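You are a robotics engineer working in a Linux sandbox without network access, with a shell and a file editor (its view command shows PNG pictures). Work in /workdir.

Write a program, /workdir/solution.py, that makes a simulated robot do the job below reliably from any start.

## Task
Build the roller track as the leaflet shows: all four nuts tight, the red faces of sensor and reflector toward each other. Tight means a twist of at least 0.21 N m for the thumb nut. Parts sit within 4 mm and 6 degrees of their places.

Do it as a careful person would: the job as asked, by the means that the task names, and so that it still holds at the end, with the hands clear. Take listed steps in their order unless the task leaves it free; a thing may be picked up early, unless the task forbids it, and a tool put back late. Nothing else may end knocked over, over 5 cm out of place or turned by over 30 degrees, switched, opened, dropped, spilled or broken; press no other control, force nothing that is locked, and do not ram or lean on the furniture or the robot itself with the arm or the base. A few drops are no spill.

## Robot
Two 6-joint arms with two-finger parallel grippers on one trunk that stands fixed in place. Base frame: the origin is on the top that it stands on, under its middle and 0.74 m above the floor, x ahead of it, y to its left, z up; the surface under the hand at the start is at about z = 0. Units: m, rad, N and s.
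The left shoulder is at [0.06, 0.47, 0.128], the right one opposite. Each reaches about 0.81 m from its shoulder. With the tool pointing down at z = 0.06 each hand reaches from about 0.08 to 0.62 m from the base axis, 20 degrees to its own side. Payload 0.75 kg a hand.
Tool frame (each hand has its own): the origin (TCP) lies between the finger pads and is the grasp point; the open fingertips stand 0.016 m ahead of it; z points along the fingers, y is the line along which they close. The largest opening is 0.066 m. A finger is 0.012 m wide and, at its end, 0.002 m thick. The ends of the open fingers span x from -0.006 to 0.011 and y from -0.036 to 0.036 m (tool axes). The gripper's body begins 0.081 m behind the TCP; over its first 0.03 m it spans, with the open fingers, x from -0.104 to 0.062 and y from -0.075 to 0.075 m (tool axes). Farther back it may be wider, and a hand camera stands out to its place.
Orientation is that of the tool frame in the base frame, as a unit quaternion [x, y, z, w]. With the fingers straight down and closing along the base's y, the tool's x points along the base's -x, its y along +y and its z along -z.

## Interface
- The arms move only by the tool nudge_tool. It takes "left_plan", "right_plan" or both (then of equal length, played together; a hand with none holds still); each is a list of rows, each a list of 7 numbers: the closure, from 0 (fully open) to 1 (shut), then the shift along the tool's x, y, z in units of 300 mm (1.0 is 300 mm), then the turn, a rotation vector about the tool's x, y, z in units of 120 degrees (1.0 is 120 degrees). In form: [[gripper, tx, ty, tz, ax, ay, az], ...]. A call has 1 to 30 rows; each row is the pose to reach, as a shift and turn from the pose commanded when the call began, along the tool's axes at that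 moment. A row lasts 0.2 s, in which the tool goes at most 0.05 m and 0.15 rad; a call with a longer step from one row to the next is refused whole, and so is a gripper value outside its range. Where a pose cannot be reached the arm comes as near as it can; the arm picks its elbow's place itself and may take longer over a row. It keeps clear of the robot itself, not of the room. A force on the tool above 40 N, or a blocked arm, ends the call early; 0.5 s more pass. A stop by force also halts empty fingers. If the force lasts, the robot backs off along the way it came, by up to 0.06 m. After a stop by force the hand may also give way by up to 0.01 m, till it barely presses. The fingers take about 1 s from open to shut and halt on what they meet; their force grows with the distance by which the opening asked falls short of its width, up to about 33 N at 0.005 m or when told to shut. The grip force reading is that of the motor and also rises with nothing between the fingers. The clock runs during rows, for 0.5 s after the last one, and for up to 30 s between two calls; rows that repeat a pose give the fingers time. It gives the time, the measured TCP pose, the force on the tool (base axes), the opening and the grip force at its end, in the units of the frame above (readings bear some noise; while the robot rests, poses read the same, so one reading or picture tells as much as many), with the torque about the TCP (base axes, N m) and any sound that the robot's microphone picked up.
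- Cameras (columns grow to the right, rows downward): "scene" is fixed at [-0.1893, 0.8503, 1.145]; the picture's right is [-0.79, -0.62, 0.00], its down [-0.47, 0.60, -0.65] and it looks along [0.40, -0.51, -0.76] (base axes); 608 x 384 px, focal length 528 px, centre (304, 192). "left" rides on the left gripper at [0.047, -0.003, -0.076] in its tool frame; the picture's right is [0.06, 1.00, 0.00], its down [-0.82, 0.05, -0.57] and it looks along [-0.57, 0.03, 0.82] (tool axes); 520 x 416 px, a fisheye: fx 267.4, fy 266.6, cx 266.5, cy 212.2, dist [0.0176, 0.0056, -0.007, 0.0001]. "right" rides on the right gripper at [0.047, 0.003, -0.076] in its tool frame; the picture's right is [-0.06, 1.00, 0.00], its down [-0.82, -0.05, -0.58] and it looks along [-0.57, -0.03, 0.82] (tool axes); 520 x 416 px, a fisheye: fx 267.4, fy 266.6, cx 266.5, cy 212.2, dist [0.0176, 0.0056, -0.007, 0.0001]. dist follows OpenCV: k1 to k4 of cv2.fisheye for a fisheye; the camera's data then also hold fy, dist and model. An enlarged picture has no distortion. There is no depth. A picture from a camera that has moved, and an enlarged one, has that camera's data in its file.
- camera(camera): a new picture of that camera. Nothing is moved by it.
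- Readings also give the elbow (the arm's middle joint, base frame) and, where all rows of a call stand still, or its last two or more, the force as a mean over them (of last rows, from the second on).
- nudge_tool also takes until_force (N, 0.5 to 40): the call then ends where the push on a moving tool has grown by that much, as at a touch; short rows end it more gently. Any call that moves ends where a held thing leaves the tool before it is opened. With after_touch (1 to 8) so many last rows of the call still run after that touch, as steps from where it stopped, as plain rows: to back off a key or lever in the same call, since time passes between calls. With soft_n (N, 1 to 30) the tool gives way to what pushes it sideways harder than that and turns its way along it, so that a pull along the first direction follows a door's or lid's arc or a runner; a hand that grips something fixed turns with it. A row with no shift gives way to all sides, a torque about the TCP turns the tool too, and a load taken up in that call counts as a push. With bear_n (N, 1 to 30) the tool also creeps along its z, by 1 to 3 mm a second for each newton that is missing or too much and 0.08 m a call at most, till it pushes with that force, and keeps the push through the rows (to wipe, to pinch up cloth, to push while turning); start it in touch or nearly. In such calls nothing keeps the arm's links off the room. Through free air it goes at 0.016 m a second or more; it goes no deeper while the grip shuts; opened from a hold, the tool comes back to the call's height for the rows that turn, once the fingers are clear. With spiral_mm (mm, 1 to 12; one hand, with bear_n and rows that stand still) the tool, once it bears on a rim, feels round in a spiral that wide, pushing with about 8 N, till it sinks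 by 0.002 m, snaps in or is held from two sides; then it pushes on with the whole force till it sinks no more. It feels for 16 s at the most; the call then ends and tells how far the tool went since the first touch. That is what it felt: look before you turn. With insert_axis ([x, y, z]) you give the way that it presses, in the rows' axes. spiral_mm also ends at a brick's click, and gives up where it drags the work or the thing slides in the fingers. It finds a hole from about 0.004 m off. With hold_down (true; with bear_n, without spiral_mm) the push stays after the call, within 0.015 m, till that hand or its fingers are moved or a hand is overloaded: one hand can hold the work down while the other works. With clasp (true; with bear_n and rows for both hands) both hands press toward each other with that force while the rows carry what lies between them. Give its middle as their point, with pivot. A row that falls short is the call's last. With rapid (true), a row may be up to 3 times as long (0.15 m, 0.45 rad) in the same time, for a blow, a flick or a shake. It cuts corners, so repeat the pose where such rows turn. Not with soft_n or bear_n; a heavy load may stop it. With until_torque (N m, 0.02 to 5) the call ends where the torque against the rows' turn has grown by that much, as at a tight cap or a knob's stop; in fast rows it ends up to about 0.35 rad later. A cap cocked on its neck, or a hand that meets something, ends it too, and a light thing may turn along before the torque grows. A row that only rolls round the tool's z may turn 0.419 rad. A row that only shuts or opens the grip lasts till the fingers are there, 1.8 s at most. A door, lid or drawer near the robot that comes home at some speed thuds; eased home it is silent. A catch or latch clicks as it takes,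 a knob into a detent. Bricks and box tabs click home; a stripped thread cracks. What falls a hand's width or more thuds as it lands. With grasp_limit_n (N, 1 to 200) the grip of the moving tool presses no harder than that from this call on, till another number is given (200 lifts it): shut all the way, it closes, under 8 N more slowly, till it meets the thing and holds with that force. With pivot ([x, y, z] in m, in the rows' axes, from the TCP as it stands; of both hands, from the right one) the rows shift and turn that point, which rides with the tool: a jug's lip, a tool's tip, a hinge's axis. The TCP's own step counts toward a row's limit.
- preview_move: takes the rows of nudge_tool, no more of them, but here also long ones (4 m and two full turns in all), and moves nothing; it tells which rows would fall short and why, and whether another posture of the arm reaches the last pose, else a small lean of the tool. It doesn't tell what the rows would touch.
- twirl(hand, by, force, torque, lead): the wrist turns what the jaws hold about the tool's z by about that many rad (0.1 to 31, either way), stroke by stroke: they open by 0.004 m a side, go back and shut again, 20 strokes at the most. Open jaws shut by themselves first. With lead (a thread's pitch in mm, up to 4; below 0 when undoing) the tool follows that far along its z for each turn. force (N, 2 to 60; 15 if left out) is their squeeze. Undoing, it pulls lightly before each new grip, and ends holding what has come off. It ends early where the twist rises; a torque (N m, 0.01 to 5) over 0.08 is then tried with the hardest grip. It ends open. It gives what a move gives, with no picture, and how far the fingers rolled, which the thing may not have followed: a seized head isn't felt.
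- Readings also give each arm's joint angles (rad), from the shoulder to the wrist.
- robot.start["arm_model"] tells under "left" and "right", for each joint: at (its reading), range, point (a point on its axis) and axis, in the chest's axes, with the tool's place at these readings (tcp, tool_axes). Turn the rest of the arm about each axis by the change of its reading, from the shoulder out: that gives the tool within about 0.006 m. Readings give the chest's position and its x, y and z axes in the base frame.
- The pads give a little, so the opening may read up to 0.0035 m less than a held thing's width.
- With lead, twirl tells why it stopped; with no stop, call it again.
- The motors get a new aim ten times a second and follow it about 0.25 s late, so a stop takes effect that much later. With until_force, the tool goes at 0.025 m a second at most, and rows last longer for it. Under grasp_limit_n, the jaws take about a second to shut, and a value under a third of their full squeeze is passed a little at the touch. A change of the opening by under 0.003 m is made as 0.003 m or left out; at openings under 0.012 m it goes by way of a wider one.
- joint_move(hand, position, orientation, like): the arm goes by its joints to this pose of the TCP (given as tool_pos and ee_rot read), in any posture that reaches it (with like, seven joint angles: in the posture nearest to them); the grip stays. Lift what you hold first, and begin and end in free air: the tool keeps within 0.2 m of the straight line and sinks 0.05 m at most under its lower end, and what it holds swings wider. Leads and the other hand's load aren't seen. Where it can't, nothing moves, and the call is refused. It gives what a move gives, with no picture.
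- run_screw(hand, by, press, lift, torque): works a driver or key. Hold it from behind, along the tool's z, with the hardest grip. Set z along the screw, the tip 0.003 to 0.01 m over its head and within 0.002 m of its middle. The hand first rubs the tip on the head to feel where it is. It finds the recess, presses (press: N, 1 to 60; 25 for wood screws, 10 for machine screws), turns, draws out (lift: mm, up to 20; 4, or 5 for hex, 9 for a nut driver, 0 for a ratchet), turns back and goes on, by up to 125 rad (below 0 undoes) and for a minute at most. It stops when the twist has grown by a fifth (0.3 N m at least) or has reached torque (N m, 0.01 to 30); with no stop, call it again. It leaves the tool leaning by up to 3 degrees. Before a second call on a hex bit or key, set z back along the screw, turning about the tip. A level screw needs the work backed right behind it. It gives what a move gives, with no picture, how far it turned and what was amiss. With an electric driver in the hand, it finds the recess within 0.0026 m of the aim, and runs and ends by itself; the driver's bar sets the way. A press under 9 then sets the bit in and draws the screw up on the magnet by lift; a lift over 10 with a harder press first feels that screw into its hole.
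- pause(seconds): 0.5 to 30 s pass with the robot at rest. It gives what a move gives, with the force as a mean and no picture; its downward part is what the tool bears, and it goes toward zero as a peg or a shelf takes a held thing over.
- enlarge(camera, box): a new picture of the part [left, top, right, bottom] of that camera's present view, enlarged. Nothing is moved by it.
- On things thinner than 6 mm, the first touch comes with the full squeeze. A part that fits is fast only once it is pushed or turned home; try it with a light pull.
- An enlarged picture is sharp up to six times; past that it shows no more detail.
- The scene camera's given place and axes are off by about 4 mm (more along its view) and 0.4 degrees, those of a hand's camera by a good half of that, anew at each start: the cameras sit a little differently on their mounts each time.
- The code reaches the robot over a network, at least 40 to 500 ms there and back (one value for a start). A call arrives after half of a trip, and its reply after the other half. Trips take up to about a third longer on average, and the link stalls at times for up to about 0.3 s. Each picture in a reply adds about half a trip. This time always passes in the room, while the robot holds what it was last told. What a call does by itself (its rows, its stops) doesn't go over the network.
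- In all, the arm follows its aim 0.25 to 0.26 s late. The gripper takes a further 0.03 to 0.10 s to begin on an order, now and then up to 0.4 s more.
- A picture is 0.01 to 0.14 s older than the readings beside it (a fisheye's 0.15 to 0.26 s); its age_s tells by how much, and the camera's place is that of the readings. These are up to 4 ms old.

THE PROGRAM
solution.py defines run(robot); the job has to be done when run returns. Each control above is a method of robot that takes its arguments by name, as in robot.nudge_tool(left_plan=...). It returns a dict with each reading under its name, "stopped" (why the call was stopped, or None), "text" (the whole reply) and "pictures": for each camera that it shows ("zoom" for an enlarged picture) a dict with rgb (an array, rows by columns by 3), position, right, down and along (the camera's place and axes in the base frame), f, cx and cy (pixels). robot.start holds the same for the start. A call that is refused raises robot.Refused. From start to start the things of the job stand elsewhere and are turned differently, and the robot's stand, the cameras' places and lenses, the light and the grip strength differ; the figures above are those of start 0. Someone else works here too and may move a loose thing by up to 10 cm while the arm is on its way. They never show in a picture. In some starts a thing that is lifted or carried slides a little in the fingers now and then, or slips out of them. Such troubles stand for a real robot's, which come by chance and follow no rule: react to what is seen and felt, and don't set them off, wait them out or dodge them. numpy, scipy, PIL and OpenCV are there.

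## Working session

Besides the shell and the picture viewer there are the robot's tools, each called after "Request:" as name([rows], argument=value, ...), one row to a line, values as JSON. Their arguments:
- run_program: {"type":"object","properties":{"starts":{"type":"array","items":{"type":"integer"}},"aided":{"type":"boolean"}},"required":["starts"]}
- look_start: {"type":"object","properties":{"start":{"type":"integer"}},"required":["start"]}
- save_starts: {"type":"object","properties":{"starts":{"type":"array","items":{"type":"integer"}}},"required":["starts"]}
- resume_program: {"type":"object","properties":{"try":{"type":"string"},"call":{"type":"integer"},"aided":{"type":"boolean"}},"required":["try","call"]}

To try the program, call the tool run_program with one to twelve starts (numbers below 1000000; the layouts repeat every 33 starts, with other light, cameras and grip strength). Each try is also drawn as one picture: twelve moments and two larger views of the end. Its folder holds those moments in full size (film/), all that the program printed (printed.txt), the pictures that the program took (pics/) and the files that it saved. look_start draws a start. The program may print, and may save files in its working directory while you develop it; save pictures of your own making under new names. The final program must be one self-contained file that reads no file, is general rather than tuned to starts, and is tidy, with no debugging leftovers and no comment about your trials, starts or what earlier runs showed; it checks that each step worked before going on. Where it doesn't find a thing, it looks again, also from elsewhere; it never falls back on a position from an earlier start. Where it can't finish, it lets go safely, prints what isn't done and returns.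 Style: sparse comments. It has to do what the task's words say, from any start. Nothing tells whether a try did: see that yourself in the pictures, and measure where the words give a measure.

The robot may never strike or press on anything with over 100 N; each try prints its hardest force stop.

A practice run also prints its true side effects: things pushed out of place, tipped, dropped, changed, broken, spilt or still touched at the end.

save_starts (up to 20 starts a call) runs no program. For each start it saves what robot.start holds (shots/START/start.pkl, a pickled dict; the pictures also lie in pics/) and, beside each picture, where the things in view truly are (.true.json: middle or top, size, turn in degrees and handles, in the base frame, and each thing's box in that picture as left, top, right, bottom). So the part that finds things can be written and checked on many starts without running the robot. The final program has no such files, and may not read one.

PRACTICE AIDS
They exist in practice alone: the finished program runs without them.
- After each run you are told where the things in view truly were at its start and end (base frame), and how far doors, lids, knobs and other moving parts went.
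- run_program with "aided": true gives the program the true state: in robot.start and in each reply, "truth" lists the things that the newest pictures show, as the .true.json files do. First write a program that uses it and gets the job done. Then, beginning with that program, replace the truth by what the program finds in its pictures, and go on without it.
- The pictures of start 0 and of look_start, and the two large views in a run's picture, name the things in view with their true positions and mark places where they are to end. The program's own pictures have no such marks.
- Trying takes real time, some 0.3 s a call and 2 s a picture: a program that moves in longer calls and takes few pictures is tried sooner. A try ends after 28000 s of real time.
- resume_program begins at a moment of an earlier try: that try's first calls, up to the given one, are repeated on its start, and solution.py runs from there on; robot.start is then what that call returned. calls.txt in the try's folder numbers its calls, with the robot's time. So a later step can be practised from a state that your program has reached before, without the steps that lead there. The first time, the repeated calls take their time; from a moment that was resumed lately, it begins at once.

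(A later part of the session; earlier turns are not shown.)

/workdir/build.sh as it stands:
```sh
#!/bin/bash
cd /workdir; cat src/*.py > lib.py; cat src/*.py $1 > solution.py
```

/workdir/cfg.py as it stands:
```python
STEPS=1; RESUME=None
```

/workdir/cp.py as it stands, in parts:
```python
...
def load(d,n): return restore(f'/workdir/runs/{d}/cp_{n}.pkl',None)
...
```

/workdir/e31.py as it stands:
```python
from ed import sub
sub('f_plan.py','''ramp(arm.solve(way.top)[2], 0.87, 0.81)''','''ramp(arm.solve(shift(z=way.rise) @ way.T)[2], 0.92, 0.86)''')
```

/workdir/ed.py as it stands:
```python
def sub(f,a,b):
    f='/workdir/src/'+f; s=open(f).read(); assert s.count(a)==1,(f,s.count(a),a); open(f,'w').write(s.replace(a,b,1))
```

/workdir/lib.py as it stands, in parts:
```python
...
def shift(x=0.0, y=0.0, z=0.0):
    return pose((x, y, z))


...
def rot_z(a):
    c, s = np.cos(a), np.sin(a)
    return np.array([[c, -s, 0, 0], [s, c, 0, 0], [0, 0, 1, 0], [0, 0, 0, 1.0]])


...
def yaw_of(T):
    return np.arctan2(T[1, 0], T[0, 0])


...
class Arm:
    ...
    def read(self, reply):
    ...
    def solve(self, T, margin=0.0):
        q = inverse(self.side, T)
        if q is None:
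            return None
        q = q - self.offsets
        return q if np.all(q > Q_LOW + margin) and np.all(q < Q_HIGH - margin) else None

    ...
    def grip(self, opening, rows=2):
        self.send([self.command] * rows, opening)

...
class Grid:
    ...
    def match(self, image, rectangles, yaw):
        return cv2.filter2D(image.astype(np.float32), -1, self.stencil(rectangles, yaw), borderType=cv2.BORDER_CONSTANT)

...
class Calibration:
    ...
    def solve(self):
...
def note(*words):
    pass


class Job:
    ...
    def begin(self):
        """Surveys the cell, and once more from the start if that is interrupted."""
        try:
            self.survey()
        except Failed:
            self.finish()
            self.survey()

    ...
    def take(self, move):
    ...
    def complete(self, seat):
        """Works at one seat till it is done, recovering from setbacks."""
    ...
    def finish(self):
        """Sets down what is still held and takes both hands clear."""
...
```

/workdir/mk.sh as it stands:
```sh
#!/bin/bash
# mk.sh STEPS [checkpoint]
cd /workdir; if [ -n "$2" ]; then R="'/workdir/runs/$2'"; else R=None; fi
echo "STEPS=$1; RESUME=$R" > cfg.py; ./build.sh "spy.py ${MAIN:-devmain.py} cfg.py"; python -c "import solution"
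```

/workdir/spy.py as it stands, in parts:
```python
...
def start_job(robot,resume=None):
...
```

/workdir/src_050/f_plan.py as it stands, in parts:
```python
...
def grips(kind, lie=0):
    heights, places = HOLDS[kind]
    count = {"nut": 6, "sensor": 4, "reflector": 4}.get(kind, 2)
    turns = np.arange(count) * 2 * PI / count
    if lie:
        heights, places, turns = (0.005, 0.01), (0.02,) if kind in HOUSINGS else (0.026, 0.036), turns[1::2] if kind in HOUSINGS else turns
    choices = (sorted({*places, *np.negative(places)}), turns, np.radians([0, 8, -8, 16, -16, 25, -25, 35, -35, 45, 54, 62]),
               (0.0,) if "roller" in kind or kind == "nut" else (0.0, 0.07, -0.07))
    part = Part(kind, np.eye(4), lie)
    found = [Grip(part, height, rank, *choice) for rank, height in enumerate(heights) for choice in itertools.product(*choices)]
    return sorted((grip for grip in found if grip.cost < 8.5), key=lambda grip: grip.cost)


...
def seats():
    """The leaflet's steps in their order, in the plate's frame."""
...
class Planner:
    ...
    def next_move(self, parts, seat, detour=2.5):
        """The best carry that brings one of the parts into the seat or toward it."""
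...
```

```bash
cd /workdir && python - <<'E'
from ed import sub
sub('f_plan.py','35, -35, 45, 54, 62])','35, -35, 45, 54, 62, 66, 70])')
E
./mk.sh 1; cat > t204.py <<'E'
exec(open('cp.py').read())
import time
for d,n in [('050_start108',1080),('039_start42',1174),('047_start75',1282)]:
    job=load(d,n); part=next(p for p in job.cell.parts if p.kind=='reflector'); seat=job.seats[-1]
    T0=part.T.copy(); y0=yaw_of(T0)
    for dx,yaw in ((0,42),(0,46),(0,50),(0,54),(0,58),(.003,44),(.003,49),(.003,54)):
        part.T=shift(dx,-dx*.6)@T0@rot_z(np.radians(yaw)-y0); part.faced=True; part.tried=[]
        t=time.time(); mv=Planner(job.cell,job.arms,job.seats).next_move([part],seat)
        print(d,dx,yaw,mv and (round(mv.cost,1),round(np.degrees(np.arccos(-mv.grip.T[2,2]))),mv.grip.height,mv.arm.solve(mv.take.T),mv.T[:2,3]),round(time.time()-t,1),flush=True)
E
timeout 560 python t204.py
```

```text
050_start108 0 42 (np.float64(12.6), 70, 0.04, array([ 0.508,  1.068,  0.861,  1.461,  0.346, -1.668]), array([0.177, 0.007])) 1.0
050_start108 0 46 (np.float64(12.2), 66, 0.04, array([ 0.534,  1.05 ,  0.849,  1.096,  0.271, -1.275]), array([0.177, 0.007])) 0.8
050_start108 0 50 (np.float64(12.9), 66, 0.04, array([ 0.542,  1.044,  0.862,  1.094,  0.239, -1.152]), array([0.177, 0.007])) 0.8
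050_start108 0 54 (np.float64(14.5), 62, 0.04, array([ 0.618,  1.036,  0.837, -0.379,  0.194,  0.096]), array([0.177, 0.007])) 1.0
050_start108 0 58 None 0.5
050_start108 0.003 44 (np.float64(12.8), 70, 0.04, array([ 0.52 ,  1.074,  0.85 ,  1.453,  0.302, -1.643]), array([0.177, 0.007])) 0.7
050_start108 0.003 49 (np.float64(12.4), 66, 0.04, array([ 0.552,  1.056,  0.837,  0.971,  0.214, -1.123]), array([0.177, 0.007])) 0.7
050_start108 0.003 54 (np.float64(15.2), 66, 0.04, array([ 0.549,  1.056,  0.843,  1.044,  0.21 , -0.978]), array([0.177, 0.007])) 0.7
039_start42 0 42 (np.float64(12.0), 66, 0.04, array([ 0.509,  1.062,  0.827,  1.138,  0.354, -1.35 ]), array([0.177, 0.007])) 0.8
039_start42 0 46 (np.float64(12.1), 66, 0.04, array([ 0.532,  1.04 ,  0.87 ,  1.132,  0.264, -1.313]), array([0.177, 0.007])) 0.9
039_start42 0 50 (np.float64(12.4), 62, 0.04, array([ 0.575,  1.03 ,  0.847,  0.378,  0.209, -0.611]), array([0.177, 0.007])) 0.9
039_start42 0 54 (np.float64(11.7), 62, 0.04, array([ 0.58 ,  1.029,  0.846,  0.284,  0.205, -0.396]), array([0.177, 0.007])) 1.0
039_start42 0 58 (np.float64(12.3), 62, 0.052, array([ 0.603,  1.008,  0.845, -0.13 ,  0.213,  0.054]), array([0.177, 0.007])) 0.8
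039_start42 0.003 44 (np.float64(12.7), 70, 0.04, array([ 0.518,  1.064,  0.871,  1.487,  0.299, -1.679]), array([0.177, 0.007])) 0.8
039_start42 0.003 49 (np.float64(12.3), 66, 0.04, array([ 0.55 ,  1.046,  0.859,  1.017,  0.206, -1.17 ]), array([0.177, 0.007])) 0.8
039_start42 0.003 54 (np.float64(15.1), 66, 0.04, array([ 0.548,  1.046,  0.865,  1.091,  0.203, -1.027]), array([0.177, 0.007])) 0.7
047_start75 0 42 (np.float64(12.5), 70, 0.04, array([ 0.509,  1.063,  0.871,  1.478,  0.345, -1.682]), array([0.177, 0.007])) 0.7
047_start75 0 46 (np.float64(12.1), 66, 0.04, array([ 0.535,  1.045,  0.858,  1.115,  0.268, -1.29 ]), array([0.177, 0.007])) 0.9
047_start75 0 50 (np.float64(12.8), 66, 0.04, array([ 0.542,  1.039,  0.871,  1.115,  0.235, -1.17 ]), array([0.177, 0.007])) 0.8
047_start75 0 54 (np.float64(12.5), 62, 0.04, array([ 0.601,  1.031,  0.841, -0.044,  0.192, -0.149]), array([0.177, 0.007])) 0.8
047_start75 0 58 (np.float64(11.8), 62, 0.04, array([ 0.606,  1.032,  0.837, -0.145,  0.198,  0.073]), array([0.177, 0.007])) 0.8
047_start75 0.003 44 (np.float64(12.7), 70, 0.04, array([ 0.521,  1.069,  0.859,  1.473,  0.301, -1.66 ]), array([0.177, 0.007])) 0.8
047_start75 0.003 49 (np.float64(12.4), 66, 0.04, array([ 0.552,  1.051,  0.846,  0.993,  0.21 , -1.142]), array([0.177, 0.007])) 0.8
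047_start75 0.003 54 (np.float64(15.1), 66, 0.04, array([ 0.55 ,  1.051,  0.853,  1.068,  0.207, -0.999]), array([0.177, 0.007])) 0.7
```

```bash
cd /workdir && cat > t205.py <<'E'
import glob,re,collections
R=collections.defaultdict(list)
for d in sorted(glob.glob('runs/0[345]*_start*')):
    run=int(d[5:8]); s=int(d.split('start')[1])
    if run not in (39,42,45,47,48,50): continue
    for l in open(d+'/log.txt'):
        m=re.match(r'\d+ == (\w+) (.*) -> (.*) ([\d.]+) tilt (\d+)',l)
        if m and (float(m[4])>5.5 or int(m[5])>44): R[s%33].append(f'{s}:{m[2]}>{m[3][:9]} c{m[4]} t{m[5]}')
        if "got at" in l or 'no room' in l or 'no free way' in l or "as planned" in l: R[s%33].append(f'{s}:!!'+l.strip()[:50])
for k in sorted(R): print(k,R[k])
E
python t205.py
(cat <<'E'
def run(robot):
    import traceback
    job=start_job(robot,RESUME)
    try:
        job.begin(); note('parts',len(job.cell.parts))
        Planner.clearing=lambda self: None
        job.complete(job.seats[-1])
    except Exception as e:
        note(traceback.format_exc()[-700:]); print('EXC',repr(e))
    job.finish()
    print(job.seats[-1].done,sum('FAILED' in l for l in LOG))
    finish()
E
) > exp15.py; MAIN=exp15.py ./mk.sh 1
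```

```text
5 ['38:reflector>[0.177 0. c6.1 t35', '71:reflector>[0.177 0. c6.0 t35']
7 ["40:!!1032 FAILED the sensor can't be gripped as planned", '40:reflector>[ 0.177 - c6.7 t45', '73:reflector>[ 0.177 - c6.7 t45']
9 ['42:rail>far rail c5.7 t9', '42:strip>far strip c5.8 t9', '42:reflector>[0.177 0. c14.4 t62', '75:rail>far rail c5.7 t9', '75:strip>far strip c5.7 t4', '75:sensor>[0.177 0. c5.6 t0', '75:reflector>[0.177 0. c12.4 t62', '108:rail>far rail c5.9 t9', '108:strip>far strip c5.6 t9', '108:sensor>[0.177 0. c5.6 t0', "108:!!1080 FAILED the reflector can't be got at", "108:!!1085 FAILED the reflector can't be got at", '108:reflector>[0.177 0. c12.2 t62']
10 ["76:!!922 FAILED the nut can't be gripped as planned", '76:reflector>[0.177 0. c7.6 t35']
13 ["46:!!377 FAILED the roller can't be got at"]
19 ['52:reflector>[ 0.177 - c6.0 t35', '118:reflector>[ 0.177 - c6.0 t35']
23 ['89:roller>roller 5 c7.5 t0', '89:roller>roller 5 c7.8 t0']
24 ['57:nut>nut 4 c7.1 t35', '90:nut>nut 4 c6.6 t35']
```

Request:
run_program(starts=[9,42,75,108])

```text
start 9: the program ran to its end; ended at 196 s after 104 calls; force stops 0; side effects: none; picture: runs/051_start9/film.png
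truly, at the start (base frame, m): slotted rail middle [0.124, -0.219, 0.02], turned 52.0 degrees; guide strip middle [0.326, 0.045, 0.008], turned 3.0 degrees; slotted rail middle [0.412, -0.005, 0.02], turned -2.0 degrees; guide strip middle [0.382, 0.096, 0.008], turned 0.0 degrees; plain roller middle [0.333, -0.676, 0.024], turned -90.0 degrees; plain roller middle [0.333, -0.724, 0.024], turned -90.0 degrees; plain roller middle [0.333, -0.532, 0.024], turned -90.0 degrees; brake roller middle [0.333, -0.58, 0.024], turned -90.0 degrees; plain roller middle [0.373, -0.418, 0.026], turned 146.0 degrees; light sensor middle [0.379, 0.152, 0.038], turned 14.0 degrees; reflector middle [0.698, 0.056, 0.038], turned 49.0 degrees; end stop middle [0.128, 0.159, 0.031], turned -122.0 degrees; thumb nut middle [0.206, -0.398, 0.009], turned -106.0 degrees; thumb nut middle [0.417, -0.809, 0.009], turned 62.0 degrees; thumb nut middle [0.556, -0.705, 0.009], turned -124.0 degrees; thumb nut middle [0.492, -0.605, 0.009], turned -99.0 degrees
truly, at the end (base frame, m): slotted rail middle [0.124, -0.219, 0.02], turned 52.0 degrees; guide strip middle [0.326, 0.045, 0.008], turned 3.0 degrees; slotted rail middle [0.412, -0.005, 0.02], turned -2.0 degrees; guide strip middle [0.382, 0.096, 0.008], turned 0.0 degrees; plain roller middle [0.333, -0.676, 0.024], turned -90.0 degrees; plain roller middle [0.333, -0.724, 0.024], turned -90.0 degrees; plain roller middle [0.333, -0.532, 0.024], turned -90.0 degrees; brake roller middle [0.333, -0.58, 0.024], turned -90.0 degrees; plain roller middle [0.373, -0.418, 0.026], turned 146.0 degrees; light sensor middle [0.379, 0.152, 0.038], turned 14.0 degrees; reflector middle [0.262, -0.431, 0.05], turned -90.0 degrees; end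 stop middle [0.128, 0.159, 0.031], turned -122.0 degrees; thumb nut middle [0.22, -0.349, 0.009], turned -108.0 degrees; thumb nut middle [0.417, -0.809, 0.009], turned 62.0 degrees; thumb nut middle [0.556, -0.705, 0.009], turned -124.0 degrees; thumb nut middle [0.492, -0.605, 0.009], turned -99.0 degrees
True 0
calls 104 pics 39 t 195.8 real 190 cpu 24

start 42: the program ran to its end; ended at 187 s after 104 calls; force stops 0; side effects: none; picture: runs/051_start42/film.png
truly, at the start (base frame, m): slotted rail middle [0.124, -0.219, 0.02], turned 52.0 degrees; guide strip middle [0.326, 0.045, 0.008], turned 3.0 degrees; slotted rail middle [0.412, -0.005, 0.02], turned -2.0 degrees; guide strip middle [0.382, 0.097, 0.008], turned 0.0 degrees; plain roller middle [0.333, -0.676, 0.024], turned -90.0 degrees; plain roller middle [0.333, -0.724, 0.024], turned -90.0 degrees; plain roller middle [0.333, -0.532, 0.024], turned -90.0 degrees; brake roller middle [0.333, -0.58, 0.024], turned -90.0 degrees; plain roller middle [0.373, -0.418, 0.026], turned 146.0 degrees; light sensor middle [0.379, 0.152, 0.038], turned 14.0 degrees; reflector middle [0.698, 0.057, 0.038], turned 49.0 degrees; end stop middle [0.128, 0.159, 0.031], turned -122.0 degrees; thumb nut middle [0.207, -0.398, 0.009], turned -106.0 degrees; thumb nut middle [0.418, -0.809, 0.009], turned 62.0 degrees; thumb nut middle [0.557, -0.705, 0.009], turned -124.0 degrees; thumb nut middle [0.492, -0.604, 0.009], turned -99.0 degrees
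truly, at the end (base frame, m): slotted rail middle [0.124, -0.219, 0.02], turned 52.0 degrees; guide strip middle [0.326, 0.045, 0.008], turned 3.0 degrees; slotted rail middle [0.412, -0.005, 0.02], turned -2.0 degrees; guide strip middle [0.382, 0.097, 0.008], turned 0.0 degrees; plain roller middle [0.333, -0.676, 0.024], turned -90.0 degrees; plain roller middle [0.333, -0.724, 0.024], turned -90.0 degrees; plain roller middle [0.333, -0.532, 0.024], turned -90.0 degrees; brake roller middle [0.333, -0.58, 0.024], turned -90.0 degrees; plain roller middle [0.373, -0.418, 0.026], turned 146.0 degrees; light sensor middle [0.379, 0.152, 0.038], turned 14.0 degrees; reflector middle [0.263, -0.431, 0.05], turned -90.0 degrees; end stop middle [0.128, 0.159, 0.031], turned -122.0 degrees; thumb nut middle [0.207, -0.398, 0.009], turned -106.0 degrees; thumb nut middle [0.418, -0.809, 0.009], turned 62.0 degrees; thumb nut middle [0.557, -0.705, 0.009], turned -124.0 degrees; thumb nut middle [0.492, -0.604, 0.009], turned -99.0 degrees
True 0
calls 104 pics 39 t 187.4 real 187 cpu 25

start 75: the program ran to its end; ended at 227 s after 104 calls; force stops 0; side effects: none; picture: runs/051_start75/film.png
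truly, at the start (base frame, m): slotted rail middle [0.124, -0.219, 0.02], turned 52.0 degrees; guide strip middle [0.326, 0.045, 0.008], turned 3.0 degrees; slotted rail middle [0.412, -0.005, 0.02], turned -2.0 degrees; guide strip middle [0.382, 0.097, 0.008], turned 0.0 degrees; plain roller middle [0.333, -0.676, 0.024], turned -90.0 degrees; plain roller middle [0.333, -0.724, 0.024], turned -90.0 degrees; plain roller middle [0.333, -0.532, 0.024], turned -90.0 degrees; brake roller middle [0.333, -0.58, 0.024], turned -90.0 degrees; plain roller middle [0.373, -0.418, 0.026], turned 146.0 degrees; light sensor middle [0.379, 0.152, 0.038], turned 14.0 degrees; reflector middle [0.698, 0.057, 0.038], turned 49.0 degrees; end stop middle [0.128, 0.159, 0.031], turned -122.0 degrees; thumb nut middle [0.207, -0.398, 0.009], turned -106.0 degrees; thumb nut middle [0.418, -0.809, 0.009], turned 62.0 degrees; thumb nut middle [0.557, -0.705, 0.009], turned -124.0 degrees; thumb nut middle [0.492, -0.604, 0.009], turned -99.0 degrees
truly, at the end (base frame, m): slotted rail middle [0.124, -0.219, 0.02], turned 52.0 degrees; guide strip middle [0.326, 0.045, 0.008], turned 3.0 degrees; slotted rail middle [0.412, -0.005, 0.02], turned -2.0 degrees; guide strip middle [0.382, 0.097, 0.008], turned 0.0 degrees; plain roller middle [0.333, -0.676, 0.024], turned -90.0 degrees; plain roller middle [0.333, -0.724, 0.024], turned -90.0 degrees; plain roller middle [0.333, -0.532, 0.024], turned -90.0 degrees; brake roller middle [0.333, -0.58, 0.024], turned -90.0 degrees; plain roller middle [0.373, -0.418, 0.026], turned 146.0 degrees; light sensor middle [0.379, 0.152, 0.038], turned 14.0 degrees; reflector middle [0.263, -0.431, 0.05], turned -90.0 degrees; end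 stop middle [0.128, 0.159, 0.031], turned -122.0 degrees; thumb nut middle [0.207, -0.398, 0.009], turned -106.0 degrees; thumb nut middle [0.418, -0.809, 0.009], turned 62.0 degrees; thumb nut middle [0.557, -0.705, 0.009], turned -124.0 degrees; thumb nut middle [0.492, -0.604, 0.009], turned -99.0 degrees
True 0
calls 104 pics 39 t 226.5 real 207 cpu 25

start 108: the program ran to its end; ended at 188 s after 104 calls; force stops 0; side effects: none; picture: runs/051_start108/film.png
truly, at the start (base frame, m): slotted rail middle [0.124, -0.219, 0.02], turned 52.0 degrees; guide strip middle [0.326, 0.045, 0.008], turned 3.0 degrees; slotted rail middle [0.412, -0.005, 0.02], turned -2.0 degrees; guide strip middle [0.382, 0.097, 0.008], turned 0.0 degrees; plain roller middle [0.333, -0.676, 0.024], turned -90.0 degrees; plain roller middle [0.333, -0.724, 0.024], turned -90.0 degrees; plain roller middle [0.333, -0.532, 0.024], turned -90.0 degrees; brake roller middle [0.333, -0.58, 0.024], turned -90.0 degrees; plain roller middle [0.373, -0.418, 0.026], turned 146.0 degrees; light sensor middle [0.379, 0.152, 0.038], turned 14.0 degrees; reflector middle [0.698, 0.057, 0.038], turned 49.0 degrees; end stop middle [0.128, 0.159, 0.031], turned -122.0 degrees; thumb nut middle [0.207, -0.398, 0.009], turned -106.0 degrees; thumb nut middle [0.418, -0.809, 0.009], turned 62.0 degrees; thumb nut middle [0.557, -0.705, 0.009], turned -124.0 degrees; thumb nut middle [0.492, -0.604, 0.009], turned -99.0 degrees
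truly, at the end (base frame, m): slotted rail middle [0.124, -0.219, 0.02], turned 52.0 degrees; guide strip middle [0.326, 0.045, 0.008], turned 3.0 degrees; slotted rail middle [0.412, -0.005, 0.02], turned -2.0 degrees; guide strip middle [0.382, 0.097, 0.008], turned 0.0 degrees; plain roller middle [0.333, -0.676, 0.024], turned -90.0 degrees; plain roller middle [0.333, -0.724, 0.024], turned -90.0 degrees; plain roller middle [0.333, -0.532, 0.024], turned -90.0 degrees; brake roller middle [0.333, -0.58, 0.024], turned -90.0 degrees; plain roller middle [0.373, -0.418, 0.026], turned 146.0 degrees; light sensor middle [0.379, 0.152, 0.038], turned 14.0 degrees; reflector middle [0.262, -0.431, 0.05], turned -90.0 degrees; end stop middle [0.128, 0.159, 0.031], turned -122.0 degrees; thumb nut middle [0.207, -0.398, 0.009], turned -106.0 degrees; thumb nut middle [0.418, -0.809, 0.009], turned 62.0 degrees; thumb nut middle [0.557, -0.705, 0.009], turned -124.0 degrees; thumb nut middle [0.492, -0.604, 0.009], turned -99.0 degrees
True 0
calls 104 pics 39 t 188.2 real 192 cpu 26
```

```bash
cd /workdir && grep -h "==\|SLID\|grip" runs/051_start*/log.txt | cut -c1-140; rm -rf src_052; cp -r src src_052; python final.py solution.py; python -c "import solution; print(solution.run)"; grep -nE "note\(|checkpoint|pickle|open\(|traceback|truth|import " solution.py; grep -n "#" solution.py | cut -c1-170
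```

```text
55 == left reflector -> [ 0.135 -0.014] 12.2 tilt 66
62 grip [ 1.5  1.7 -0.6 -9.5  0.2  3.7] [ 2.2  1.7 -0.6 -9.   3.5  5.7] 0.0329
73 == right reflector -> reflector 0.0 tilt 0
82 grip [ 0.7 -0.6  0.6  2.2 -2.8 -3.7] [ 1.  -1.   1.1  4.1 -1.5 -3.3] 0.021
55 == left reflector -> [ 0.156 -0.015] 12.4 tilt 62
62 grip [ 0.6  1.9  0.8  0.9  3.  -3.4] [ 0.6  2.6  0.9 -3.8  2.4 -4. ] 0.0337
65 in hand reflector 105 0.6 SLID [ -2.7   5.8  -1.6 123.8  68.8  26.1]
73 == right reflector -> reflector 0.0 tilt 0
82 grip [-0.3 -0.5 -0.5 -3.4 -1.7  6. ] [-0.2 -0.5  0.2 -5.5 -0.9  5.9] 0.0208
55 == left reflector -> [ 0.156 -0.035] 12.1 tilt 66
62 grip [ 1.9 -0.4  0.1 -1.7  6.8 -1.8] [ 0.7 -0.1  0.5 -2.2  1.3  0.3] 0.0329
65 in hand reflector 106 0.62 SLID [ -0.2   7.9  -3.  126.2   4.6   1.6]
69 in hand reflector 103 0.78 SLID [   0.2   -7.9    2.7 -153.3   -0.4    0.3]
73 == right reflector -> reflector 0.0 tilt 0
82 grip [-1.2 -1.3 -0.6  2.2 -4.8 -1.8] [-1.3 -1.   0.3  2.3 -3.2 -0.1] 0.0209
55 == left reflector -> [ 0.156 -0.035] 12.3 tilt 66
62 grip [ 2.3  1.4 -0.2 -7.4  6.3  3.5] [ 2.4  0.7  0.2 -8.7  2.  -0. ] 0.033
73 == right reflector -> reflector 0.0 tilt 0
82 grip [ 0.3  0.  -0.3  1.2 -1.7 -3.1] [-0.1  0.1  2.2 -2.3  0.5  2.7] 0.0208
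unused in red_shown {'boxes'}
unused in enter {'drifts'}
attributes never read set()
2335 lines; {120: 94, 130: 34, 140: 0, 150: 0, 160: 0}
<function run at 0x7fdb8f4000e0>
2:import copy
3:import functools
4:import itertools
6:import cv2
7:import numpy as np
8:from scipy.optimize import nnls
9:from scipy.spatial.transform import Rotation
19:# ---------------------------------------------------------------- geometry
93:# -------------------------------------------------------------- kinematics
305:# ------------------------------------------------------------------ vision
634:# ------------------------------------------- the base plate and calibration
635:# Plate frame: origin amid the four studs at bench level, x along the flow, y toward the sensor's side.
746:# ---------------------------------------------------------------- the parts
747:# A part's frame lies in the middle of its underside, x along its length; a red face looks along +y.
758:# A part stands upright, or lies toppled on its broad or its narrow side; what was its top then points along +y.
791:        points = self.points[np.abs(self.points[:, 0]) < 0.08] if self.round else self.points  # an axle may lie in a slot
911:# ------------------------------------------------------------ finding parts
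913:# The patches by which a part is spotted from above: colour class, level, half length and half width.
920:RAISED = 0.025  # a part whose underside is higher than this lies on the track
1026:# ----------------------------------------------------------------- the cell
1220:    if part.kind == "nut" and max(steady.score, slid.score) < 0.4:  # it may have turned far between the pads
1229:# ----------------------------------------------------------------- planning
1233:NUT_RUN, NUT_TURN = 0.007, 35.2  # how far a nut sinks and turns from the start of the thread to the strip
1237:# Heights of the fingertips over a part's underside, the best first, and places along the part.
1291:        ground = np.clip(without.T[2, 3], -0.006, 0) if without else 0  # far from the plate, the part tells the bench's level best
1516:        if part.kind == "strip" and np.abs(SLOTS - grip.along).min() < ROLLER_RADIUS:  # a finger would drag a roller along
1527:                    if part.kind == "rail":  # under its weight, the friction of a stretched arm reads as a collision
1637:# ------------------------------------------------------------------ the job
1639:# How far below the mouth of its seat a part is checked on its way down, and the offsets (mm) with which it is tried.
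1646:STRIP_GRIPS = 0.0171, 0.0152  # the opening on an upright and on a toppled strip
1667:    # ---- moving and looking
1749:    # ---- getting to know the cell
1853:        if self.cell.missing(kind):  # it may have been taken for something else
1857:    # ---- taking and setting down
1880:        if quality(fit) < 0.28:  # close by, the hand's shadow may leave little to see
1910:        # A long part is first seen from over its near end, which fixes both its place and its height.
1977:        if arm.force[2] > 20:  # the fingertips may bear on the bench, and would scrape over it as they open
1984:    # ---- fitting
2045:            else:  # the end doesn't slide under load, so it is eased first
2177:            if seat.turned > 55 and not seat.snug:  # it spins below its thread: lift it to the thread's start
2192:    # ---- the steps
2310:        for seat in [seat for seat in self.seats[:-1] if seat.mouth == PIN_TOP]:  # nothing holds these down
```

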